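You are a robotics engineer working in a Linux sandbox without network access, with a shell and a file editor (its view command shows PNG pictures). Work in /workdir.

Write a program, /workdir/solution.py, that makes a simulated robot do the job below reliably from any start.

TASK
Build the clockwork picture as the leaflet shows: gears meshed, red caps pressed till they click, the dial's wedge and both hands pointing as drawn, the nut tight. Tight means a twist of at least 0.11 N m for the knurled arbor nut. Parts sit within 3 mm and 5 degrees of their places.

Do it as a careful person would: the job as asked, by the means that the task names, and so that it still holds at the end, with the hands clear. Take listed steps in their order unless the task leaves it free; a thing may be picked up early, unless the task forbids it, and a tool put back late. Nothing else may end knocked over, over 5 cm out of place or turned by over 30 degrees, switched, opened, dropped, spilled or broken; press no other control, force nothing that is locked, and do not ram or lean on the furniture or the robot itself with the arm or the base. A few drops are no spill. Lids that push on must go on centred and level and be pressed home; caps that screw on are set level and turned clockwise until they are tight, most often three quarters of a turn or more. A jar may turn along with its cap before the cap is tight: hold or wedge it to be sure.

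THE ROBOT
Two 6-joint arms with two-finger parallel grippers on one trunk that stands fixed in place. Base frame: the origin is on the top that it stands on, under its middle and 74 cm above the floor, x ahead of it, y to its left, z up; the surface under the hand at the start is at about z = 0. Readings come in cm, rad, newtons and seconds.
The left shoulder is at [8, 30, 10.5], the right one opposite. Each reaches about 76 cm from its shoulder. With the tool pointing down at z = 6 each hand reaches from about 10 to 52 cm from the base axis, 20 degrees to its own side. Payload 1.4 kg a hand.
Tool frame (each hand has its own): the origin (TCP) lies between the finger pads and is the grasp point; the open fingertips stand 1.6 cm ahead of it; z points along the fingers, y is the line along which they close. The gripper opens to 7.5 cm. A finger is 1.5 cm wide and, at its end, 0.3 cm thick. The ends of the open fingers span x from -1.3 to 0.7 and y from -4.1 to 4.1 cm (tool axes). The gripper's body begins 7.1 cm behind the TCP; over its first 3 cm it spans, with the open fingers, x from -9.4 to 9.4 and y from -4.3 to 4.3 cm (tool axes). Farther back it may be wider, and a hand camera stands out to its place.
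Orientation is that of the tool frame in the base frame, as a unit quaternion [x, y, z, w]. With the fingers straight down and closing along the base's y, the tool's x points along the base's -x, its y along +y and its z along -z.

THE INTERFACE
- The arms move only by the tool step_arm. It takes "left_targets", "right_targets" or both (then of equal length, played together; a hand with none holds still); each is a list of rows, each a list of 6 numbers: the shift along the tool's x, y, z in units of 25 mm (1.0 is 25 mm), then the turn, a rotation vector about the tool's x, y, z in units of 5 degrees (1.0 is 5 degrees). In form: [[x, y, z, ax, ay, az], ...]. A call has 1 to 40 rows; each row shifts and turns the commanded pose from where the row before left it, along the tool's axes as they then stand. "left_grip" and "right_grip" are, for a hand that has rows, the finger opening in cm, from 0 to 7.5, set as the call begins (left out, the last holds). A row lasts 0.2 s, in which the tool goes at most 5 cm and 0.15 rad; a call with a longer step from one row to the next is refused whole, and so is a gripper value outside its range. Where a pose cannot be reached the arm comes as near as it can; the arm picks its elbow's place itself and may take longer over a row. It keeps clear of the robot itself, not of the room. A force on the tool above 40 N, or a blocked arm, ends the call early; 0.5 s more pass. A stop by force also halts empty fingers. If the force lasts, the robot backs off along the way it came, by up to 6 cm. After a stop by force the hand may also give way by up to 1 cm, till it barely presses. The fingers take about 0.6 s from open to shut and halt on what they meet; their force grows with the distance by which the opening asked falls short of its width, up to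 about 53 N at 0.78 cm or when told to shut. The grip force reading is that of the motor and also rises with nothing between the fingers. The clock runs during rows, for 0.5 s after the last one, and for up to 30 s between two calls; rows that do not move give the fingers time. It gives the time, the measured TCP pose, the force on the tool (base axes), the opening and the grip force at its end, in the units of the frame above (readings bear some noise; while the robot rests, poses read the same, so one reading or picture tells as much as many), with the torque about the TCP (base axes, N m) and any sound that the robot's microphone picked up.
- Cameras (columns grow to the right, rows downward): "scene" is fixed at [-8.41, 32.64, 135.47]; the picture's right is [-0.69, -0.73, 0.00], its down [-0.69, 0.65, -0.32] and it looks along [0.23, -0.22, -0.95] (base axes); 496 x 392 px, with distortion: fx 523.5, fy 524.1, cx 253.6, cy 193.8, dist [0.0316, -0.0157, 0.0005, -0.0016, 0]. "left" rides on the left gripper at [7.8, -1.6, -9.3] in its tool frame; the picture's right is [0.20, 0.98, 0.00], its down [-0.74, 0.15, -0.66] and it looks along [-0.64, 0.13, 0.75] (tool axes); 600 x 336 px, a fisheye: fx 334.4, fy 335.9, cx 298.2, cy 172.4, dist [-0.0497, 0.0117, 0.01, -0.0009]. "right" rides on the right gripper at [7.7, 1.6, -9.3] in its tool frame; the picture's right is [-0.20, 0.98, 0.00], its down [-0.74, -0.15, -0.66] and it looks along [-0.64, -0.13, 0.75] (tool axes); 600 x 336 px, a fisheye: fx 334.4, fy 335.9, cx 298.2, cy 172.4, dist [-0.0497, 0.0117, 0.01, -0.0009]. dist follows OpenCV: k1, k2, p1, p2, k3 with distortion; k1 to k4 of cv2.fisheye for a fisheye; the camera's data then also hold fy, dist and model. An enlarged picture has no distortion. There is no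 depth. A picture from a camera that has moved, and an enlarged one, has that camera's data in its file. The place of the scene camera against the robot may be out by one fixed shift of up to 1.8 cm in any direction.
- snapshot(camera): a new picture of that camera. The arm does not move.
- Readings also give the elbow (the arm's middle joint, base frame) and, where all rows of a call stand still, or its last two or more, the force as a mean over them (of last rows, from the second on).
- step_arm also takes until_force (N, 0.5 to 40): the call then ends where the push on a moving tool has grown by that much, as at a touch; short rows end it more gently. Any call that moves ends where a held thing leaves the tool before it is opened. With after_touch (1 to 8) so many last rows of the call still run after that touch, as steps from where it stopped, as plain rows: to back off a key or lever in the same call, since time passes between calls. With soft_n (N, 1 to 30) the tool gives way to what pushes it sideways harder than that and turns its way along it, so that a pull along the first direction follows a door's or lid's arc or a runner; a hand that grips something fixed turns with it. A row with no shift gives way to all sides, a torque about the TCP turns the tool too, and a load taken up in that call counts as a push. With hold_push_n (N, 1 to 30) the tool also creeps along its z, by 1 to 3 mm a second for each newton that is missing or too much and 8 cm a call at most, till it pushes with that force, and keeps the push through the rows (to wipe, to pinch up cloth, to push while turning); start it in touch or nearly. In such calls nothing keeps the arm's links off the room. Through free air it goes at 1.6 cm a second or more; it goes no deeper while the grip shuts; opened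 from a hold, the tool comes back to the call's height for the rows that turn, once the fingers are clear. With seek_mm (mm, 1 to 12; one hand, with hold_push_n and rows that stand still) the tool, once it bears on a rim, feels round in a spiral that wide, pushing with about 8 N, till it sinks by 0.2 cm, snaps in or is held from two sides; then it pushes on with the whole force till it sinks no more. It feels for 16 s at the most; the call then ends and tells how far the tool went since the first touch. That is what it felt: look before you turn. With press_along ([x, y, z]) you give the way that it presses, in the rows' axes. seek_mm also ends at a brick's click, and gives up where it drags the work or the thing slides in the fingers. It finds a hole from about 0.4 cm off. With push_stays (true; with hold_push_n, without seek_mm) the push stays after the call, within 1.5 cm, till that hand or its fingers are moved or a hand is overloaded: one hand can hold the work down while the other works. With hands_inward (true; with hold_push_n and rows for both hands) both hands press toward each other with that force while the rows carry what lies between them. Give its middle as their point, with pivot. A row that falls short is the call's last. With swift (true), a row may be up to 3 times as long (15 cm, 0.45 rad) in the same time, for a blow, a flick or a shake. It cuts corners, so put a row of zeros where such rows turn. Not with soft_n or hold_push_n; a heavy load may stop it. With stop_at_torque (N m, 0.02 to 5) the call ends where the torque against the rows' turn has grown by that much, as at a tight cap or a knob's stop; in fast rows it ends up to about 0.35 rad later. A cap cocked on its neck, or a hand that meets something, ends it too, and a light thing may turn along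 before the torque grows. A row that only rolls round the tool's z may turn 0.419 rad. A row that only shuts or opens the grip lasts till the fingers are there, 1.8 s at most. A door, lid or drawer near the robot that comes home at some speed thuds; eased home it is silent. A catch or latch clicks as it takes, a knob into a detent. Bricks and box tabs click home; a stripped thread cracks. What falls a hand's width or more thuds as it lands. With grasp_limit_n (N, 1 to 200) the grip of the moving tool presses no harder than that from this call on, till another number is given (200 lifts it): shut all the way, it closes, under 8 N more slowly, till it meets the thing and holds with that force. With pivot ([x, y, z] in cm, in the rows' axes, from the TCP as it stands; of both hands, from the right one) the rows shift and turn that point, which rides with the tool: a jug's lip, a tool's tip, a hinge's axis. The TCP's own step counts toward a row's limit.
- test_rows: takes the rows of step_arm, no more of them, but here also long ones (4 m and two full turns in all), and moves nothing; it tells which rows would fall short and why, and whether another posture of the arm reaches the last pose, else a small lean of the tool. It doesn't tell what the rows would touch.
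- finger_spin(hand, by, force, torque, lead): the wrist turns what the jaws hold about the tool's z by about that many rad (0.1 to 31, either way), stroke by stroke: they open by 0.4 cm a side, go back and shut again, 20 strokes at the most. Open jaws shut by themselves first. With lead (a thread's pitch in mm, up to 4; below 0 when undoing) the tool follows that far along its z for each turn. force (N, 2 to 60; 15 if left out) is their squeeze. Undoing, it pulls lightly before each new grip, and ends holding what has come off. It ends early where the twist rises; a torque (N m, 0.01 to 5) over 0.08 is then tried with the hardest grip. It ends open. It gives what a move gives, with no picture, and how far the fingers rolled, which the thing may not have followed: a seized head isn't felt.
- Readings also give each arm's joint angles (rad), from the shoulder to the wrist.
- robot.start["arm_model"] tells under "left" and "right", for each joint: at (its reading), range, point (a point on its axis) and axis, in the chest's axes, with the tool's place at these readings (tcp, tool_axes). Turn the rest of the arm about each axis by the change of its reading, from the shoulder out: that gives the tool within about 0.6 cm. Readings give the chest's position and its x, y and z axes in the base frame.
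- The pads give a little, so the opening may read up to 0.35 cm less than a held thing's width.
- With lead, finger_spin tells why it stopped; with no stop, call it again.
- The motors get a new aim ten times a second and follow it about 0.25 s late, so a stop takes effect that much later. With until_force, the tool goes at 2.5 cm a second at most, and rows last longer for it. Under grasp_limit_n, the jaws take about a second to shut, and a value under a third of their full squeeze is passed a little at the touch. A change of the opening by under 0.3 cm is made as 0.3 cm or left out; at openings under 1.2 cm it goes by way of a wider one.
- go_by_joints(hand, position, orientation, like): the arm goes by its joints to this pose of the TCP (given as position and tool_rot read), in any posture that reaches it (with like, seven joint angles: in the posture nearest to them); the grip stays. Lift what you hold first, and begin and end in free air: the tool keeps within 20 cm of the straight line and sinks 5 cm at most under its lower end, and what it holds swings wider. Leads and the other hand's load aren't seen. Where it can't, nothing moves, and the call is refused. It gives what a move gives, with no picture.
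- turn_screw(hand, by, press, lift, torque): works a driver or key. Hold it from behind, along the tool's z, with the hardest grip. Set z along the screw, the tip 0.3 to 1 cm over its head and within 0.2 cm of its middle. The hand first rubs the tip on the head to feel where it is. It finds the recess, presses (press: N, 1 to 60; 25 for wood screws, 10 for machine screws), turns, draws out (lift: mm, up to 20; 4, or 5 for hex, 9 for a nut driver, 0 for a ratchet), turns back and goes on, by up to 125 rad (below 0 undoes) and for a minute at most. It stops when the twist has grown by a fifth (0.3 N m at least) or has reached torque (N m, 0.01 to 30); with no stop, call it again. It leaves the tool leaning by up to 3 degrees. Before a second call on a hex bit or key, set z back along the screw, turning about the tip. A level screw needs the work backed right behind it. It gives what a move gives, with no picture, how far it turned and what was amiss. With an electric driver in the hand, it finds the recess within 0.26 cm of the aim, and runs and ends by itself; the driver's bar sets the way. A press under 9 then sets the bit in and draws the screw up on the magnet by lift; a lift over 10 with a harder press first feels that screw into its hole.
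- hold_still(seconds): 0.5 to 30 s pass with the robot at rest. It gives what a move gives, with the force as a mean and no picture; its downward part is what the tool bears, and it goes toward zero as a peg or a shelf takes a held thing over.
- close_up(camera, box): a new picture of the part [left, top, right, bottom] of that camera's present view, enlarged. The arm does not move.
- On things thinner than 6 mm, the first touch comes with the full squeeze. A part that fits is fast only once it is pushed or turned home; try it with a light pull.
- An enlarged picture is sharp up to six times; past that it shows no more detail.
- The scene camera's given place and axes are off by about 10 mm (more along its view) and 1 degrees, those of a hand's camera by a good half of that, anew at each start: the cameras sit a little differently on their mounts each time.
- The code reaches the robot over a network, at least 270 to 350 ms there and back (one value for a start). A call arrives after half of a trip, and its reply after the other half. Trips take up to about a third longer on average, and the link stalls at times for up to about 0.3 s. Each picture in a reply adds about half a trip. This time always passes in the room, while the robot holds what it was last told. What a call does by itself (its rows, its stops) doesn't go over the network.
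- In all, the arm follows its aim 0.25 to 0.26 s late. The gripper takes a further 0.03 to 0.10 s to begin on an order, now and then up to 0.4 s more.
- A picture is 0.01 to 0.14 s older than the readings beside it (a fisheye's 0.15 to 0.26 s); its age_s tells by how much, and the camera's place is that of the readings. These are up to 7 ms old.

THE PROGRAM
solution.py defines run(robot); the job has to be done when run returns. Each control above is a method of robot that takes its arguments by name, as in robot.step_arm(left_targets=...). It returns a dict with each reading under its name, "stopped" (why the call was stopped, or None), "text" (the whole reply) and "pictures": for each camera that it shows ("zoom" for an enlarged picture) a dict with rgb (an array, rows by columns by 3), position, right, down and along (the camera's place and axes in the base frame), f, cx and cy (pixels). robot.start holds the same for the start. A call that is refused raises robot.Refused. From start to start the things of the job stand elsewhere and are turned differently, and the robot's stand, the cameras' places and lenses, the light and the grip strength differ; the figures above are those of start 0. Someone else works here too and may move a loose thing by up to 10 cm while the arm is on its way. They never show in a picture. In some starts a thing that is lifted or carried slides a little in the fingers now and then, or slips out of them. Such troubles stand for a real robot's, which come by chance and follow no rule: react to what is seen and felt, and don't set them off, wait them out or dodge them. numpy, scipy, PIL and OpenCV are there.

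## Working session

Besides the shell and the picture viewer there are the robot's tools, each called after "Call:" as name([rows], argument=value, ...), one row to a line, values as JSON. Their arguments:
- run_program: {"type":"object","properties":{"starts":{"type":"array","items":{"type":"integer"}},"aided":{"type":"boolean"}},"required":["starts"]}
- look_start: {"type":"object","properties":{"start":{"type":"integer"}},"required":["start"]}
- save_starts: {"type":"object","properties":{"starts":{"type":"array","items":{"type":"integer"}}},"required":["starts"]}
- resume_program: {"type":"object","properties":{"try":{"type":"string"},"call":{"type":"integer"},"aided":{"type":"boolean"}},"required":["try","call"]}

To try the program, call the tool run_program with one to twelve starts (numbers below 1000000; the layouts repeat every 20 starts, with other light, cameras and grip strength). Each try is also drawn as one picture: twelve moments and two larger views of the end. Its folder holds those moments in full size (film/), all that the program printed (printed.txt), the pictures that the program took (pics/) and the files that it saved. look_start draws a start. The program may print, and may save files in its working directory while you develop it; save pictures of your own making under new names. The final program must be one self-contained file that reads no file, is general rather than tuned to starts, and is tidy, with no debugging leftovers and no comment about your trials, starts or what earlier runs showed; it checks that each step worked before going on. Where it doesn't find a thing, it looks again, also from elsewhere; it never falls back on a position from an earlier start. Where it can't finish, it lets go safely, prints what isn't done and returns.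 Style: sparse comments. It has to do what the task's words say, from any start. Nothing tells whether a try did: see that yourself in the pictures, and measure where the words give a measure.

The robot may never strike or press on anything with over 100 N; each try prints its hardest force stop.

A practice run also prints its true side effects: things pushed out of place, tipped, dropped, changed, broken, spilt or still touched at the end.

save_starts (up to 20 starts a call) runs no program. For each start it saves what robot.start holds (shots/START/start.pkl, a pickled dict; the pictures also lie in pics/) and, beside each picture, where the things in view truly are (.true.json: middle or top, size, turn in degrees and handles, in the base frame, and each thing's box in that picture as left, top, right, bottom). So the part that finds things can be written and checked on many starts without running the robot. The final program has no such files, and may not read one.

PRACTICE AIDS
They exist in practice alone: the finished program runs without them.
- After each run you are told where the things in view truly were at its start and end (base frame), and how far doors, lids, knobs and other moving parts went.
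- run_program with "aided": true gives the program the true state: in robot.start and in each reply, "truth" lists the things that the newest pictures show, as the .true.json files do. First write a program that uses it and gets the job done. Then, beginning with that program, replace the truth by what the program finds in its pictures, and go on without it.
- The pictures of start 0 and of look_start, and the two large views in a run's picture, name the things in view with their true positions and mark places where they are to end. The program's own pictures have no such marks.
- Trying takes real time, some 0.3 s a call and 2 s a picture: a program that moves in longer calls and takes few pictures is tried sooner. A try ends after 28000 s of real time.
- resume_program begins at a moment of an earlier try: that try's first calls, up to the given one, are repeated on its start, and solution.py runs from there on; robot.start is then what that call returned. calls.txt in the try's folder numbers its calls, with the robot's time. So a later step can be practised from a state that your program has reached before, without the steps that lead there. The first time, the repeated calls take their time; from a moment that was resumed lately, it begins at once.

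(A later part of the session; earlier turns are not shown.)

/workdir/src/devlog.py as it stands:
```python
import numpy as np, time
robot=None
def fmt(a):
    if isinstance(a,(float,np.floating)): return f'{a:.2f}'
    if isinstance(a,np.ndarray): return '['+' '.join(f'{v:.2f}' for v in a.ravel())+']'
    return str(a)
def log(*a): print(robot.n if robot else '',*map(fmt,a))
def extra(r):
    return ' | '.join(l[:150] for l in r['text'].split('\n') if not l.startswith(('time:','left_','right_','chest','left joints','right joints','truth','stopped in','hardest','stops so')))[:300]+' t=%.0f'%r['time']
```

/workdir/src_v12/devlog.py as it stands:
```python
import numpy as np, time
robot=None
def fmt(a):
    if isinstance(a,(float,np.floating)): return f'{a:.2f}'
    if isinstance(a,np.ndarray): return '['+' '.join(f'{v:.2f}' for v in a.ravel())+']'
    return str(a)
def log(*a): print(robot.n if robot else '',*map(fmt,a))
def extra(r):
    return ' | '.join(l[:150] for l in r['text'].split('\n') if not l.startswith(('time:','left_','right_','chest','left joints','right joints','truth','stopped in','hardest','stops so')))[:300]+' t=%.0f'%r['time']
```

```bash
cd /workdir && ls -la && wc -l src/*.py && cat src/geo.py src/fit.py
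```

```text
total 192
drwxr-xr-x 10 agent agent 4096 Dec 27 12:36 .
drwxr-xr-x 22 root  root  4096 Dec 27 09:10 ..
-rw-r--r--  1 agent agent 1580 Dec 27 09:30 Ts.pkl
drwxr-xr-x  2 agent agent 4096 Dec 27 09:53 __pycache__
-rw-r--r--  1 agent agent  799 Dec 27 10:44 a_cue.py
-rw-r--r--  1 agent agent  997 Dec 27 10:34 a_joint.py
-rw-r--r--  1 agent agent 1075 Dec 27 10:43 a_wall.py
-rw-r--r--  1 agent agent  362 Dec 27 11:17 build.py
-rw-r--r--  1 agent agent 2613 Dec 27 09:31 calib.py
-rw-r--r--  1 agent agent  762 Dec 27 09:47 capT.pkl
-rw-r--r--  1 agent agent 3379 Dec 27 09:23 dev0.py
-rw-r--r--  1 agent agent  790 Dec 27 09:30 dv.py
-rw-r--r--  1 agent agent 3047 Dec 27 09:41 gear.pkl
-rw-r--r--  1 agent agent 1727 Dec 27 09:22 kin.py
-rw-r--r--  1 agent agent  162 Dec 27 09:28 lg.py
-rw-r--r--  1 agent agent 1972 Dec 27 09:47 m_cap.py
-rw-r--r--  1 agent agent 1104 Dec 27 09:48 m_cap2.py
-rw-r--r--  1 agent agent  570 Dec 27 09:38 m_f2.py
-rw-r--r--  1 agent agent 1004 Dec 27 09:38 m_f3.py
-rw-r--r--  1 agent agent 4109 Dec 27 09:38 m_fing.py
-rw-r--r--  1 agent agent 2762 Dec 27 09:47 m_gear.py
-rw-r--r--  1 agent agent 3414 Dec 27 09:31 m_slate.py
-rw-r--r--  1 agent agent 3069 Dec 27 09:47 m_small.py
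-rw-r--r--  1 agent agent  574 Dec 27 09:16 mont.py
-rw-r--r--  1 agent agent 1447 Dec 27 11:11 o_cap.py
-rw-r--r--  1 agent agent  618 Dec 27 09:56 o_col.py
-rw-r--r--  1 agent agent 2466 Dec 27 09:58 o_cue.py
-rw-r--r--  1 agent agent  759 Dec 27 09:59 o_cue2.py
-rw-r--r--  1 agent agent 1401 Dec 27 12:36 o_flat.py
-rw-r--r--  1 agent agent 1923 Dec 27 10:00 o_loc.py
-rw-r--r--  1 agent agent  960 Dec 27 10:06 o_plan.py
drwxr-xr-x  2 agent agent 4096 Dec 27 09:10 pics
-rw-r--r--  1 agent agent  452 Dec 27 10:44 pics.py
-rw-r--r--  1 agent agent  512 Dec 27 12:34 prof.py
drwxr-xr-x 51 agent agent 4096 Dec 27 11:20 runs
drwxr-xr-x 22 agent agent 4096 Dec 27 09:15 shots
-rw-r--r--  1 agent agent 2455 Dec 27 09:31 slate.pkl
-rw-r--r--  1 agent agent  962 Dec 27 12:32 sm.py
-rw-r--r--  1 agent agent 1041 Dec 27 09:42 small.pkl
-rw-r--r--  1 agent agent  351 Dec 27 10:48 solution.py
drwxr-xr-x  3 agent agent 4096 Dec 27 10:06 src
drwxr-xr-x  3 agent agent 4096 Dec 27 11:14 src_v12
drwxr-xr-x  3 agent agent 4096 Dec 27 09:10 start0
-rw-r--r--  1 agent agent  351 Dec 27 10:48 stub.py
-rw-r--r--  1 agent agent 1958 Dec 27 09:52 tape.py
-rw-r--r--  1 agent agent  279 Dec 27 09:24 truth.py
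drwxr-xr-x  2 agent agent 4096 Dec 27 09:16 v
  200 src/arm.py
  225 src/bench.py
    9 src/devlog.py
  264 src/fit.py
   86 src/geo.py
  424 src/job.py
  153 src/parts.py
  184 src/plan.py
  142 src/search.py
 1687 total
import contextlib
import itertools
import weakref

import cv2
from devlog import log, extra
import numpy as np
from scipy.spatial import ConvexHull
from scipy.spatial.transform import Rotation

UP = np.array([0.0, 0.0, 1.0])
DOWN = np.diag([-1.0, 1.0, -1.0])
DEG = np.pi / 180
norm = np.linalg.norm


def unit(v):
    return v / (norm(v, axis=-1, keepdims=True) + 1e-12)


def wrap(a, period=2 * np.pi):
    return (a + period / 2) % period - period / 2


def rot(v):
    return cv2.Rodrigues(np.asarray(v, float))[0]


def rotvec(R):
    return Rotation.from_matrix(R).as_rotvec()


def rot_z(a):
    return rot([0, 0, a])


def angle(a, b):
    return np.arctan2(norm(np.cross(a, b)), a @ b)


def turn_onto(a, b):
    axis = np.cross(a, b)
    if norm(axis) < 1e-9:
        axis = np.cross(a, [0.6, 0.8, 0.0])
    return rot(unit(axis) * angle(a, b))


def frame(R=None, p=(0, 0, 0)):
    T = np.eye(4)
    if R is not None:
        T[:3, :3] = R
    T[:3, 3] = p
    return T


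def inv(T):
    return frame(T[:3, :3].T, -T[:3, :3].T @ T[:3, 3])


def apply(T, X):
    return np.asarray(X, float) @ T[:3, :3].T + T[:3, 3]


def shifted(T, d):
    return frame(T[:3, :3], T[:3, 3] + d)


def turned(T, R, about):
    return frame(R @ T[:3, :3], about + R @ (T[:3, 3] - about))


def gap(A, B):
    return norm(A[:3, 3] - B[:3, 3]), norm(rotvec(A[:3, :3].T @ B[:3, :3]))


def heading(v):
    return np.arctan2(v[1], v[0])


def ring(r, n, phase=0.0):
    a = phase + np.arange(n) * 2 * np.pi / n
    return r * np.c_[np.cos(a), np.sin(a)]


def box(w, h, at=(0, 0)):
    return np.array([[-w, -h], [w, -h], [w, h], [-w, h]]) / 2 + at
from geo import *


class Shape:
    """Edges of a rigid thing in its own frame, and a height map that says what hides them."""

    def __init__(self):
        self.rows, self.soft, self.cones = [], [], []
        self.heights = None

    def outline(self, poly, z, face=1, step=0.12, colour=(0, 0, 0), wall=True, trim=0.0):
        """Edge of a level face. The polygon runs anticlockwise round the material."""
        for a, b in zip(poly, np.roll(poly, -1, axis=0)):
            length = norm(b - a)
            t = (b - a) / length
            n = max(1, round((length - 2 * trim) / step))
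            side = [t[1], -t[0], 0] if wall else [0, 0, face]
            for s in trim + (np.arange(n) + 0.5) / n * (length - 2 * trim):
                self.rows.append([*(a + s * t), z, *t, 0, 0, 0, face, *side, *colour])

    def circle(self, r, z, at=(0, 0), face=1, hole=False, step=0.12):
        way = -1 if hole else 1
        for d in ring(1, max(12, round(2 * np.pi * r / step))):
            side = [0, 0, face] if hole else [*d, 0]
            self.rows.append([*(at + r * d), z, -way * d[1], way * d[0], 0, 0, 0, face, *side, 0, 0, 0])

    def lathe(self, profile, step=0.07):
        """A convex body of revolution, given as (radius, height) from the bottom's middle to the top's."""
        profile = np.array(profile, float)
        along = unit(np.diff(profile, axis=0))
        for (r, z), s, t in zip(profile[1:-1], along, along[1:]):
            for d in ring(1, max(12, round(2 * np.pi * r / step))):
                row = [*(r * d), z, -d[1], d[0], 0, *(s[1] * d), -s[0], *(t[1] * d), -t[0], 0, 0, 0]
                (self.rows if s @ t < 0.8 else self.soft).append(row)
        self.cones += [(np.zeros(2), *a, *b) for a, b in zip(profile, profile[1:]) if b[1] > a[1] + 0.01]

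    def barrel(self, r, z0, z1, at=(0, 0)):
        self.cones.append((np.array(at, float), r, z0, r, z1))

    def corners(self, poly, z0, z1, step=0.15):
        for before, a, after in zip(np.roll(poly, 1, axis=0), poly, np.roll(poly, -1, axis=0)):
            s, t = unit(a - before), unit(after - a)
            for z in np.arange(z0 + step, z1 - step / 2, step):
                self.rows.append([*a, z, 0, 0, 1, s[1], -s[0], 0, t[1], -t[0], 0, 0, 0, 0])

    def line(self, a, b, step=0.12):
        a, b = np.array(a, float), np.array(b, float)
        n = max(1, round(norm(b - a) / step))
        for s in (np.arange(n) + 0.5) / n:
            self.rows.append([*(a + s * (b - a)), *unit(b - a), 1, 0, 0, 0, 0, -1, 0, 0, 0])

    def solid(self, layers, radius):
        self.span, self.cell = radius + 0.2, 0.02
        n = int(2 * self.span / self.cell)
        self.heights = np.full((n, n), -9, np.float32)
        for poly, z in layers:
            cv2.fillPoly(self.heights, [np.round((poly + self.span) / self.cell * 16).astype(np.int32)], z, shift=4)
        self.heights = cv2.erode(self.heights, np.ones((5, 5), np.uint8))
        self.top = max(z for _, z in layers)

    def done(self):
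        self.rows, self.soft = np.array(self.rows, float), np.array(self.soft, float).reshape(-1, 15)
        return self

    def hides(self, X, eye):
        if self.heights is None or eye[2] < self.top:
            return np.zeros(len(X), bool)
        ray = (eye - X) / np.maximum(eye[2] - X[:, 2:], 1e-3)
        rise = np.maximum(self.top - X[:, 2:], 0) * np.linspace(0.05, 1, 14)
        Q = X[:, None] + ray[:, None] * rise[..., None]
        ij = np.clip(((Q[..., :2] + self.span) / self.cell + 0.5).astype(int), 0, len(self.heights) - 1)
        return (self.heights[ij[..., 1], ij[..., 0]] > Q[..., 2] + 0.02).any(axis=1)

    def visible(self, T):
        """Points, tangents and colour steps of the edges that a camera sees, with T the thing in its frame."""
        eye = inv(T)[:3, 3]
        facing = [[(e[:, k:k + 3] * unit(eye - e[:, :3])).sum(1) for k in (6, 9)] for e in (self.rows, self.soft)]
        e = np.vstack([self.rows[np.maximum(*facing[0]) > 0.08], self.soft[np.multiply(*facing[1]) < 0]])
        X, D, C = [e[:, :3]], [e[:, 3:6]], [e[:, 12:]]
        for at, r0, z0, r1, z1 in self.cones:
            d = eye[:2] - at
            cosine = (r0 + (r1 - r0) / (z1 - z0) * (eye[2] - z0)) / (norm(d) + 1e-9)
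            n = round(np.hypot(r1 - r0, z1 - z0) / 0.08)
            for way in (-1, 1) if abs(cosine) < 0.97 and n else ():
                a = heading(d) + way * np.arccos(cosine)
                ends = np.array([[at[0] + r * np.cos(a), at[1] + r * np.sin(a), z] for r, z in ((r0, z0), (r1, z1))])
                X.append(ends[0] + (np.arange(n)[:, None] + 0.5) / n * (ends[1] - ends[0]))
                D.append(np.tile(way * unit(ends[1] - ends[0]), (n, 1)))
                C.append(np.zeros((n, 3)))
        X, D, C = np.vstack(X), np.vstack(D), np.vstack(C)
        keep = ~self.hides(X, eye)
        return X[keep], D[keep], C[keep]


def hull(points):
    return np.unique(ConvexHull(points).equations.round(4), axis=0)


def prism(poly, z0, z1):
    return hull(np.vstack([np.c_[poly, np.full(len(poly), z)] for z in (z0, z1)]))


def screen(solids):
    """A test for points in the camera frame that lie behind any of the (pose, hull) solids."""
    planes = [np.c_[eq[:, :3] @ T[:3, :3].T, eq[:, 3] - eq[:, :3] @ T[:3, :3].T @ T[:3, 3] - 0.06] for T, eq in solids]

    def hidden(P):
        out = np.zeros(len(P), bool)
        for eq in planes:
            rate = P @ eq[:, :3].T
            t = -eq[:, 3] / np.where(rate == 0, 1e-9, rate)
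            out |= np.where(rate < 0, t, 0).max(axis=1) < np.minimum(np.where(rate < 0, 1, t).min(axis=1), 1)
        return out

    return hidden


class View:
    """An enlarged picture, which is a plain pinhole image."""

    def __init__(self, picture):
        self.rgb = picture["rgb"]
        self.f = picture["f"]
        self.c = np.array([picture["cx"], picture["cy"]]) - 0.5
        self.size = np.array(self.rgb.shape[1::-1])
        raw = self.rgb.astype(np.float32)
        self.fine = cv2.GaussianBlur(raw, (0, 0), 0.8)
        self.coarse = cv2.GaussianBlur(raw, (0, 0), 1.6)
        self.maps = {}
        self.grain = max(0.25, 1.5 * float(np.median(np.abs(np.diff(self.fine[::3], axis=1)))))

    def edge_map(self, depth, cell=0.07):
        shrink = max(1, round(cell * self.f / depth))
        if shrink not in self.maps:
            self.maps[shrink] = EdgeMap(self, shrink)
        return self.maps[shrink]

    def project(self, X):
        return X[..., :2] / np.maximum(X[..., 2:], 0.3) * self.f + self.c

    def ray(self, uv):
        xy = (np.asarray(uv, float) - self.c) / self.f
        return np.concatenate([xy, np.ones_like(xy[..., :1])], axis=-1)

    def inside(self, uv, margin=3):
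        return ((uv > margin) & (uv < self.size - 1 - margin)).all(axis=-1)

    def sample(self, uv, image=None):
        flat = uv.reshape(len(uv), -1, 2).astype(np.float32)
        got = cv2.remap(self.fine if image is None else image, flat, None, cv2.INTER_LINEAR,
                        borderMode=cv2.BORDER_REPLICATE)
        return got.reshape(uv.shape[:-1] + got.shape[2:])

    def edges(self, uv, n, reach, colour):
        """The three strongest edges across each model edge: their offsets in pixels and their weights."""
        stride = 1.0 if reach <= 9 else 2.0
        s = np.arange(-int(reach / stride) - 2, int(reach / stride) + 3) * stride
        along = np.c_[-n[:, 1], n[:, 0]][:, None, None] * (np.array([-1.5, 0, 1.5]) * stride)[:, None]
        strip = self.sample((uv[:, None] + s[:, None] * n[:, None])[:, :, None] + along,
                            self.fine if stride == 1 else self.coarse)
        profile = strip.mean(axis=2)
        g = (profile[:, 2:] - profile[:, :-2]) / 2
        sideways = norm(strip[:, 1:-1, 2] - strip[:, 1:-1, 0], axis=2) / 3
        size = norm(g, axis=2)
        strength = np.where(colour.any(axis=1)[:, None], -(g * colour[:, None]).sum(2), size)
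        a, b, c = strength[:, :-2], strength[:, 1:-1], strength[:, 2:]
        peak = (b > a) & (b >= c) & (b > 1.5 * self.grain) & (sideways[:, 1:-1] < 0.7 * size[:, 1:-1])
        where = s[2:-2] + stride * 0.5 * (a - c) / np.minimum(a - 2 * b + c, -1e-6)
        floor = 3 * self.grain + 0.012 * profile[:, 2:-2].sum(2) / 3
        nearby = cv2.dilate(b, np.ones((1, 9), np.uint8))
        weight = np.where(peak, b * b / (b * b + floor * floor + np.maximum(nearby * nearby - 2 * b * b, 0)), 0)
        best = np.argsort(-np.where(peak, b, 0), axis=1)[:, :3]
        return np.take_along_axis(where, best, 1), np.take_along_axis(weight, best, 1)


class Fit:
    def __init__(self, T, score=0.0, count=0, info=None):
        self.T, self.score, self.count, self.info = T, score, count, info


def model_edges(view, shape, T, hidden, limit):
    X, D, C = shape.visible(T)
    P = apply(T, X)
    uv = view.project(P)
    keep = view.inside(uv) & (P[:, 2] > 2)
    if hidden is not None:
        keep[keep] = ~hidden(P[keep])
    keep = np.flatnonzero(keep)
    if len(keep) > limit:
        keep = keep[np.linspace(0, len(keep) - 1, limit).astype(int)]
    X, P, uv = X[keep], P[keep], uv[keep]
    t = unit(view.project(P + 0.01 * D[keep] @ T[:3, :3].T) - uv)
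    return X, uv, np.c_[-t[:, 1], t[:, 0]], C[keep]


def fit(views, shape, T, reaches=(12, 6, 3, 2), hidden=None, prior=None, limit=500):
    """Refines the pose T of a shape in the camera frame by drawing its edges onto those of the pictures.

    prior is (pose, 6 x 6 stiffness) over shifts and turns along the camera's axes.
    """
    result = Fit(T)
    for reach in reaches:
        parts = []
        for view in views:
            X, uv, n, colour = model_edges(view, shape, T, hidden, limit)
            if len(X) > 5:
                offsets, weights = view.edges(uv, n, max(reach, 3), colour)
                parts.append((X, n, ((uv - view.c) * n).sum(1)[:, None] + offsets, weights, np.full(len(X), view.f)))
        if not parts:
            return Fit(T)
        X, n, seen, weights, f = (np.concatenate(a) for a in zip(*parts))
        rows = np.arange(len(X))
        for sigma in reach * np.array([0.7, 0.5, 0.35, 0.3]):
            P = apply(T, X)
            xy = P[:, :2] / P[:, 2:]
            miss = seen - (f * (xy * n).sum(1))[:, None]
            pull = weights / (1 + (miss / sigma) ** 2) ** 2
            pick = pull.argmax(axis=1)
            w, r = pull[rows, pick] / max(1.0, sigma) ** 2, miss[rows, pick]
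            grad = np.c_[n, -(xy * n).sum(1)] * (f / P[:, 2])[:, None]
            J = np.c_[grad, np.cross(P - T[:3, 3], grad)]
            info = J.T @ (J * w[:, None])
            H, g = info + np.diag([3.0, 3, 3, 10, 10, 10]), J.T @ (w * r)
            if prior is not None:
                off = np.r_[prior[0][:3, 3] - T[:3, 3], rotvec(prior[0][:3, :3] @ T[:3, :3].T)]
                H, g = H + prior[1], g + prior[1] @ off
            d = np.linalg.solve(H, g)
            T = frame(rot(d[3:]) @ T[:3, :3], T[:3, 3] + d[:3])
        match = (weights * np.exp(-0.5 * (miss / max(0.9, 0.3 * reach)) ** 2)).max(axis=1)
        result = Fit(T, match.mean(), match.sum(), info)
    return result


class EdgeMap:
    """How strongly each place of a picture looks like an edge of each of 12 directions."""

    def __init__(self, view, shrink):
        self.view, self.shrink = weakref.proxy(view), shrink
        small = cv2.resize(view.fine, None, fx=1 / shrink, fy=1 / shrink, interpolation=cv2.INTER_AREA)
        gx, gy = (cv2.Sobel(small, cv2.CV_32F, a, 1 - a, scale=0.125) for a in (1, 0))
        xx, yy, xy = (gx * gx).sum(2), (gy * gy).sum(2), (gx * gy).sum(2)
        total = xx + yy + (2 + 2 * view.grain + 0.035 * small.mean(2)) ** 2
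        maps = []
        for a in np.arange(12) * 2 * np.pi / 12:
            m = np.maximum(((xx - yy) * np.float32(np.cos(a)) + 2 * xy * np.float32(np.sin(a))) / total, 0)
            maps.append(cv2.GaussianBlur(m * m, (0, 0), 0.7))
        self.maps, self.windows = np.array(maps), {}

    def search(self, shape, T, radius, hidden=None):
        """Slides a posed shape across the picture by up to radius (cm); gives the best score and pose."""
        X, uv, n, _ = model_edges(self.view, shape, T, hidden, 160)
        if len(X) < 12:
            return Fit(T)
        depth = apply(T, X)[:, 2].mean()
        reach = 4 * int(np.ceil(radius * self.view.f / depth / self.shrink / 4))
        if reach not in self.windows:
            padded = np.pad(self.maps, ((0, 0), (reach, reach + 1), (reach, reach + 1)))
            self.windows[reach] = np.lib.stride_tricks.sliding_window_view(padded, (2 * reach + 1,) * 2, (1, 2))
        at = np.round((uv + 0.5) / self.shrink - 0.5).astype(int)
        k = np.round(np.arctan2(n[:, 1], n[:, 0]) / np.pi * 12).astype(int) % 12
        score = self.windows[reach][k, at[:, 1], at[:, 0]].mean(axis=0)
        i, j = np.unravel_index(score.argmax(), score.shape)
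        d = np.array([j - reach, i - reach, 0]) * self.shrink * depth / self.view.f
        return Fit(shifted(T, d), score[i, j], len(X))
```

```bash
cd /workdir && cat src/parts.py src/arm.py
```

```text
from fit import *

# Lengths are in cm. The slate's frame lies in its painted face, x toward the arbor's end, y toward 12 o'clock.
SLATE_TOP = 1.6
FACE = (25.8, 15.805)
AXLES = {"brass": (-8.996, -1.196), "silver": (-4.797, -4.141), "copper": (-1.325, -1.230),
         "black": (2.645, 0.214), "blue": (5.453, -2.313)}
ARBOR = (9.196, 4.300)
PIN_TOP, ARBOR_TOP = 2.44, 3.6
MOSAICS = {
    (-12.150, 7.193): ".x.x.xx...xxxxx x.x.x.xxx..xxx. xx.xxxxxxxxxxxx xx.xxxx..xxxxxx .xxx.xxxxxxxxxx",
    (-3.381, -4.975): "xx.x.xxx ..xxx... xx.xxxx.",
    (5.387, -2.129): "..x.x.xxxx .xxxxxxxxx xxxx.xxx.. xxxxxxxxxx x.xx.xxxx. xx..xx.xxx ...xxxx.xx",
}
LIGHTER = unit(np.ones(3))
GREENER = unit(np.array([-1.0, 1.0, 0.0]))
TIP = 1.6


def slate_shape(detailed):
    shape = Shape()
    shape.outline(box(*FACE), 0, step=0.2, colour=GREENER, wall=False, trim=0.1)
    if not detailed:
        return shape.done()
    for (x, y), pattern in MOSAICS.items():
        for j, row in enumerate(pattern.split()):
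            for i in (i for i, mark in enumerate(row) if mark == "x"):
                shape.outline(box(0.489, 0.503, (x + 0.6965 * i, y - 0.7126 * j)), 0, step=0.5, colour=LIGHTER,
                              wall=False)
    layers = [(box(0.8, 0.8, ARBOR), 2.5), (ring(0.25, 20) + ARBOR, ARBOR_TOP)]
    shape.corners(box(0.8, 0.8, ARBOR), 0.1, 2.5, step=0.2)
    for at in map(np.array, AXLES.values()):
        shape.circle(0.7, 0.075, at, step=0.2)
        shape.barrel(0.4, 0.2, 1.6, at)
        shape.barrel(0.25, 1.8, 2.3, at)
        layers += [(ring(0.4, 20) + at, 1.6), (ring(0.25, 20) + at, 2.4)]
    shape.solid(layers, 13)
    return shape.done()


def finger_shape(opening):
    shape = Shape()
    for s in (-1, 1):
        y = s * opening / 2
        shape.line([0.55, y, TIP], [-0.57, y, TIP], 0.06)
        shape.line([-0.57, y, TIP], [-1.83, y - 0.035 * s, -0.4], 0.1)
        shape.line([0.60, y + 0.303 * s, 1.5], [0.53, y + 0.69 * s, -0.5], 0.08)
        shape.line([0.52, y + 0.752 * s, -0.9], [0.45, y + 1.62 * s, -2.9], 0.12)
    return shape.done()


def finger_hulls(side):
    """One finger, with its inner face in the plane y = 0, as two convex pieces."""
    levels = [(TIP, -0.57, 0.32), (-0.9, -2.2, 0.78), (-7.2, -7.0, 3.6)]
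    slices = [[(x, y * side, z) for x in (back, 0.6) for y in (0, thick)] for z, back, thick in levels]
    return [hull(np.array(a + b)) for a, b in zip(slices, slices[1:])]


POSTS = [prism(box(0.8, 0.8, ARBOR), 0, 2.5), prism(ring(0.25, 8) + ARBOR, 2.5, ARBOR_TOP)]
POSTS += [prism(ring(0.25, 8) + at, 0, PIN_TOP) for at in AXLES.values()]
FINGERS = {side: finger_hulls(side) for side in (-1, 1)}
PALM = prism(box(11.0, 13.0, (-3.5, 0)), -25.0, -6.8)


class Kind:
    """A sort of part, with its origin in the middle of its underside.

    The fingertips take it at height tip, where it is width wide; its looks repeat after a turn by period.
    """

    def __init__(self, name, shape, solids, colour, radius, height, width, tip, period):
        self.name, self.shape, self.solids, self.colour = name, shape.done(), solids, colour
        self.radius, self.height, self.width, self.tip, self.period = radius, height, width, tip, period
        self.large = width > 3 or height > 1.5
        self.pointed = period > np.pi


def gear(name, teeth, colour, spoked=False):
    flank = [(0.15 * teeth + r, w) for r, w in ((-0.353, 0.251), (-0.132, 0.234), (0.038, 0.192), (0.256, 0.068))]
    tooth = np.array([(np.sqrt(r * r - w * w), s * w) for s in (-1, 1) for r, w in flank[::-s]])
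    poly = np.vstack([tooth @ rot_z(2 * np.pi * k / teeth)[:2, :2].T for k in range(teeth)])
    radius, rim = flank[-1][0], 0.15 * teeth - 0.79
    shape = Shape()
    shape.outline(poly, 0.6, step=0.15)
    shape.outline(poly, 0, face=-1, step=0.3)
    shape.circle(0.9, 1.6, step=0.08)
    shape.circle(0.425, 1.6, hole=True, step=0.08)
    shape.barrel(0.9, 0.6, 1.6)
    if spoked:
        shape.circle(rim, 0.6, hole=True, step=0.2)
    shape.solid([(poly, 0.6)] + [(ring(rim, 40), 0)] * spoked + [(ring(0.9, 40), 1.6)], radius)
    solids = [prism(ring(radius + 0.1, 12), 0, 0.6), prism(ring(0.95, 8), 0.6, 1.6)]
    return Kind(name + " gear", shape, solids, colour, radius, 1.6, 1.8, 0.78, 2 * np.pi / teeth)


def cap():
    shape = Shape()
    shape.lathe([(0, 0), (0.797, 0), (0.797, 1.1), (0.5, 1.318), (0, 1.395)])
    shape.circle(0.28, 0, face=-1, hole=True, step=0.06)
    return Kind("cap", shape, [prism(ring(0.85, 8), 0, 1.35)], "red", 0.8, 1.4, 1.6, 0.25, 0)


def dial():
    shape = Shape()
    shape.circle(2.88, 0.915, step=0.15)
    shape.circle(2.9, 0, face=-1, step=0.2)
    shape.barrel(2.9, 0, 0.9)
    shape.outline(box(0.87, 0.87)[::-1], 0.915, trim=0.05)
    for k in range(1, 12):
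        mark = box(0.13, 0.4, (0, 2.5)) if k % 3 else box(0.25, 0.65, (0, 2.376))
        shape.outline(mark @ rot_z(k * np.pi / 6)[:2, :2].T, 0.915, step=0.14, colour=-LIGHTER, wall=False)
    wedge = np.array([[0, 1.78], [0.433, 2.69], [-0.433, 2.69]])
    shape.outline(wedge, 0.915, step=0.05, colour=-LIGHTER, wall=False, trim=0.05)
    shape.solid([(ring(2.9, 60), 0.9)], 2.9)
    return Kind("dial", shape, [prism(ring(3.0, 12), 0, 0.9)], "pale", 2.9, 0.9, 5.8, 0.2, 2 * np.pi)


def hand(name, colour, flank):
    blade = np.array([(s * x, y) for s in (1, -1) for x, y in flank[::s]])
    shape = Shape()
    shape.circle(0.88, 0.91, step=0.08)
    shape.circle(0.9, 0, face=-1, step=0.08)
    shape.barrel(0.9, 0, 0.88)
    shape.outline(box(0.878, 0.878)[::-1], 0.91, step=0.07, trim=0.04)
    shape.outline(blade, 0.213, step=0.08)
    shape.outline(blade, 0.01, face=-1, step=0.1)
    shape.solid([(blade, 0.21), (ring(0.93, 60), 0.86)], 2.8)
    solids = [prism(ring(0.95, 8), 0, 0.9), prism(blade, 0, 0.22)]
    return Kind(name, shape, solids, colour, flank[-1][1], 0.9, 1.8, 0.25, 2 * np.pi)


def nut():
    poly = ring(1.25, 12, np.pi / 12)
    shape = Shape()
    shape.outline(poly, 1.2, step=0.1)
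    shape.outline(poly, 0.3, face=-1, step=0.1)
    shape.corners(poly, 0.3, 1.2, step=0.25)
    shape.circle(0.28, 1.2, hole=True, step=0.06)
    shape.solid([(poly, 1.2)], 1.25)
    return Kind("nut", shape, [prism(poly, 0, 1.2)], "yellow", 1.25, 1.2, 2.41, 0.32, np.pi / 6)


SLATE, SLATE_BORDER = slate_shape(True), slate_shape(False)
GEARS = {"brass": gear("brass", 22, "yellow", True), "silver": gear("silver", 12, "pale"),
         "copper": gear("copper", 18, "copper", True), "black": gear("black", 10, "dark"),
         "blue": gear("blue", 15, "blue")}
CAP, DIAL, NUT = cap(), dial(), nut()
HOUR = hand("hour hand", "dark", [(0.244, 0.88), (0.516, 1.5), (0.01, 2.3)])
MINUTE = hand("minute hand", "blue", [(0.208, 0.88), (0.266, 1.8), (0.01, 2.755)])
KINDS = [*GEARS.values(), CAP, DIAL, HOUR, MINUTE, NUT]
STEPS = [(GEARS[name], np.array([*at, 0.075])) for name, at in AXLES.items()]
STEPS += [(CAP, np.array([*at, 1.7])) for at in AXLES.values()]
STEPS += [(kind, np.array([*ARBOR, 0.9 * k])) for k, kind in enumerate((DIAL, HOUR, MINUTE, NUT))]
from parts import *

REAL_JOINTS = [0, 1, 3, 4, 5, 6]
STILL = [0.0] * 6
WIDE = [75, 0, 525, 168]


class Setback(Exception):
    """A step did not work out."""


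class Lost(Setback):
    """A part is nowhere to be found."""


class Chain:
    """Kinematics of one arm; all methods also take stacks of poses."""

    def __init__(self, start, side):
        model, chest = start["arm_model"][side], np.array(start["chest position"])
        self.at, self.range, axes, points = (np.array(model[key], float)[REAL_JOINTS]
                                             for key in ("at", "range", "axis", "point"))
        self.axes, self.points = unit(axes), points + chest
        self.base = self.points[0] * [1, 1, 0]
        self.home = frame(Rotation.from_matrix(np.array(model["tool_axes"]).T).as_matrix(), model["tcp"] + chest)
        self.twists = np.zeros((6, 4, 4))
        self.twists[:, :3, :3] = np.cross(np.eye(3), self.axes[:, None])
        self.twists[:, :3, 3] = np.cross(self.points, self.axes)

    def forward(self, q):
        T, screws = np.eye(4), []
        for i, twist in enumerate(self.twists):
            a = (q[..., i] - self.at[i])[..., None, None]
            T = T @ (np.eye(4) + np.sin(a) * twist + (1 - np.cos(a)) * (twist @ twist))
            screws.append((T[..., :3, :3] @ self.axes[i], T[..., :3, :3] @ self.points[i] + T[..., :3, 3]))
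        T = T @ self.home
        return T, np.stack([np.concatenate([np.cross(w, T[..., :3, 3] - p), 20 * w], -1) for w, p in screws], -1)

    def solve(self, T):
        """Joint angles for the poses T and how far (rad) they stay inside their ranges."""
        azimuth = np.arctan2(T[..., 1, 3] - self.base[1], T[..., 0, 3] - self.base[0])
        yaw = np.arctan2(-T[..., 0, 1] - T[..., 1, 0], T[..., 1, 1] - T[..., 0, 0])
        q = self.at + azimuth[..., None] * np.eye(6)[0] * self.axes[0, 2]
        q[..., 5] += wrap(yaw - azimuth) * np.sign(self.axes[5, 2])
        for _ in range(14):
            now, J = self.forward(q)
            spin = 10 * np.cross(now[..., :3, :3], T[..., :3, :3], axis=-2).sum(-1)
            error = np.concatenate([T[..., :3, 3] - now[..., :3, 3], spin], -1)[..., None]
            Jt = np.swapaxes(J, -1, -2)
            step = np.linalg.solve(Jt @ J + 0.2 * np.eye(6), Jt @ error)[..., 0]
            q = q + step / np.maximum(1, np.abs(step).max(-1, keepdims=True) / 0.5)
            if np.abs(error).max() < 1e-3:
                break
        slack = np.minimum(q - self.range[:, 0], self.range[:, 1] - q).min(-1)
        return q, np.where(np.abs(error).max((-1, -2)) < 0.02, slack, -1.0)

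    def polar(self, T):
        """A pose as radius, azimuth, height, roll and two leans about the arm's own base."""
        p = T[:3, 3] - self.base
        M = rot_z(-heading(p)) @ T[:3, :3] @ DOWN
        lean = turn_onto(UP, M[:, 2])
        return np.r_[norm(p[:2]), heading(p), p[2], heading(lean.T @ M[:, 0]), rotvec(lean)[:2]]

    def pose(self, radius, azimuth, height, roll=0.0, lean_x=0.0, lean_y=0.0):
        R = rot_z(azimuth)
        return frame(R @ rot([lean_x, lean_y, 0]) @ rot_z(roll) @ DOWN, self.base + R @ [radius, 0, height])


class Arm:
    def __init__(self, robot, side):
        self.robot, self.side = robot, side
        self.chain = Chain(robot.start, side)
        self.offsets, self.heard = np.zeros(6), ""
        self.note(robot.start)
        self.lens = lens = robot.start["pictures"][side]
        axes = Rotation.from_matrix(np.c_[lens["right"], lens["down"], lens["along"]]).as_matrix()
        self.mount = inv(self.reading) @ frame(axes, lens["position"])
        self.load, self.measured = None, False

    def note(self, reply):
        value = {key[len(self.side) + 1:]: v for key, v in reply.items() if key.startswith(self.side + "_")}
        self.reading = frame(Rotation.from_quat(value["tool_rot"]).as_matrix(), value["position"])
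        self.joints = np.array(value["joint angles"])[REAL_JOINTS]
        self.opening = value["opening"]
        self.force = np.array(value.get("mean force", value["contact_force"]))
        self.reply, self.heard = reply, self.heard + str(reply.get("heard") or "")
        self.tool = self.corrected(self.offsets)
        return reply

    def corrected(self, offsets):
        """The tool's pose if each joint truly stands off its reading by these offsets."""
        read, true = self.chain.forward(np.array([self.joints, self.joints + offsets]))[0]
        return true @ inv(read) @ self.reading

    @property
    def eye(self):
        return self.tool @ self.mount

    def slack(self, T):
        q, slack = self.chain.solve(T)
        q = q - self.offsets
        inside = np.minimum(q - self.chain.range[:, 0], self.chain.range[:, 1] - q).min(-1)
        return np.where(slack > -1, inside, -1.0)

    def raised(self, T, height):
        """The pose T at another height, leaning outward as far as the joints need."""
        radius, azimuth, _, roll, lean_x, lean_y = self.chain.polar(T)
        poses = np.array([self.chain.pose(radius + max(0, 15 - radius) * min(1, k / 4), azimuth, height, roll,
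                                          lean_x * (1 - k / 16), lean_y - 3 * k * DEG) for k in range(16)])
        return poses[np.minimum(self.slack(poses), 0.04).argmax()]

    def travel(self, *stops, height, **options):
        """Goes up to the height, across, and down through the stops."""
        up = [self.raised(self.tool, height)] if self.tool[2, 3] < height - 0.3 else []
        return self.move(*up, self.raised(stops[0], max(height, stops[0][2, 3])), *stops, **options)

    def rows(self, stops, stride=3.0):
        """Rows through the given tool poses, on arcs round the base."""
        path = [self.tool]
        for T in stops:
            a, b = self.chain.polar(path[-1]), self.chain.polar(T)
            d = b - a
            length = norm([d[0], d[1] * max(a[0], b[0]), d[2]])
            n = int(max(length / stride, (abs(d[1] + d[3]) + norm(d[4:])) / 0.11)) + 1
            path += [self.chain.pose(*(a + d * k / n)) for k in range(1, n + 1)]
        path = np.array(path)
        q, slack = self.chain.solve(path)
        known = np.flatnonzero(slack > -1)
        fixes = self.chain.forward(q - self.offsets)[0] @ np.linalg.inv(self.chain.forward(q)[0])
        fixes = fixes[known[np.abs(known - np.arange(len(path))[:, None]).argmin(axis=1)]]
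        path = fixes @ path
        steps = np.linalg.inv(path[:-1]) @ path[1:]
        return np.c_[steps[:, :3, 3] / 2.5, rotvec(steps[:, :3, :3]) / (5 * DEG)].tolist()

    def step(self, rows, grip=None, **options):
        if grip is not None:
            options[self.side + "_grip"] = float(grip)
        self.note(self.robot.step_arm(**{self.side + "_targets": rows}, **options))
        log("   step", self.side, len(rows), self.tool[:3, 3], "F", self.force, self.opening, (self.reply["stopped"] or "").split(";")[0].replace("the force on the tool changed by as much as was asked", "touch"), extra(self.reply))
        return self.reply

    def move(self, *stops, grip=None, stride=3.0, **options):
        rows = self.rows(stops, stride) + [STILL]
        for k in range(0, len(rows), 40):
            if self.step(rows[k:k + 40], grip, **options)["stopped"]:
                return False
        return True

    def settle(self, T, within=0.05, tries=4, **options):
        """Nudges the tool until its readings show it at T."""
        for _ in range(tries):
            shift, turn = gap(self.tool, T)
            if shift < within and turn < max(0.5 * DEG, 0.1 * within) or not self.move(T, **options):
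                break

    def grip(self, opening, **options):
        self.step([STILL] * 4, opening, **options)

    def solids(self, load=True):
        """The gripper, and what it holds, in the camera frame."""
        tool = inv(self.mount)
        out = [(tool, PALM)] + [(tool @ frame(p=(0, side * self.opening / 2, 0)), piece)
                                for side, pieces in FINGERS.items() for piece in pieces]
        if load and self.load:
            out += [(tool @ self.load.in_hand, piece) for piece in self.load.kind.solids]
        return out

    def pixels(self, P):
        """Where points in the camera frame lie in the fisheye picture."""
        off = norm(P[..., :2], axis=-1, keepdims=True)
        a = np.arctan2(off, P[..., 2:])
        a = a * np.polyval([*self.lens["dist"][::-1], 1], a * a)
        return P[..., :2] / (off + 1e-9) * a * [self.lens["f"], self.lens["fy"]] + [self.lens["cx"], self.lens["cy"]]

    def sees(self, P, margin=12):
        uv = self.pixels(P)
        return ((uv > margin) & (uv < np.array(self.lens["rgb"].shape[1::-1]) - margin)).all(-1)

    def picture(self, frame_box):
        return View(self.robot.close_up(camera=self.side, box=[float(v) for v in frame_box])["pictures"]["zoom"])

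    def zoom(self, P, radius):
        """A picture of a ball about the point P of the camera frame."""
        size = np.array(self.lens["rgb"].shape[1::-1])
        half = np.clip(self.lens["f"] * np.arctan(radius / norm(P)), 52, size[1] / 2 - 1)
        middle = np.clip(self.pixels(P), half, size - half)
        return self.picture([*(middle - half), *(middle + half)])

    def find_fingers(self):
        """Corrects the camera's place on the gripper from a picture of the open fingers."""
        view, shape, given = self.picture([150, 100, 450, 230]), finger_shape(self.opening), inv(self.mount)
        edges = EdgeMap(view, 3)
        seeds = sorted((edges.search(shape, shifted(given, [0, 0, dz]), 1.5) for dz in np.arange(-1.5, 1.6, 0.2)),
                       key=lambda f: -f.score)
        prior = given, np.diag([1, 1, 1, 3e4, 3e4, 3e4])
        best = max((fit([view], shape, seed.T, (8, 5, 4, 3), prior=prior) for seed in seeds[:4]), key=lambda f: f.score)
        log("fingers", best.score, (inv(best.T) - self.mount)[:3, 3])
        if best.score > 0.65:
            self.mount = inv(best.T)
        return best.score > 0.65
```

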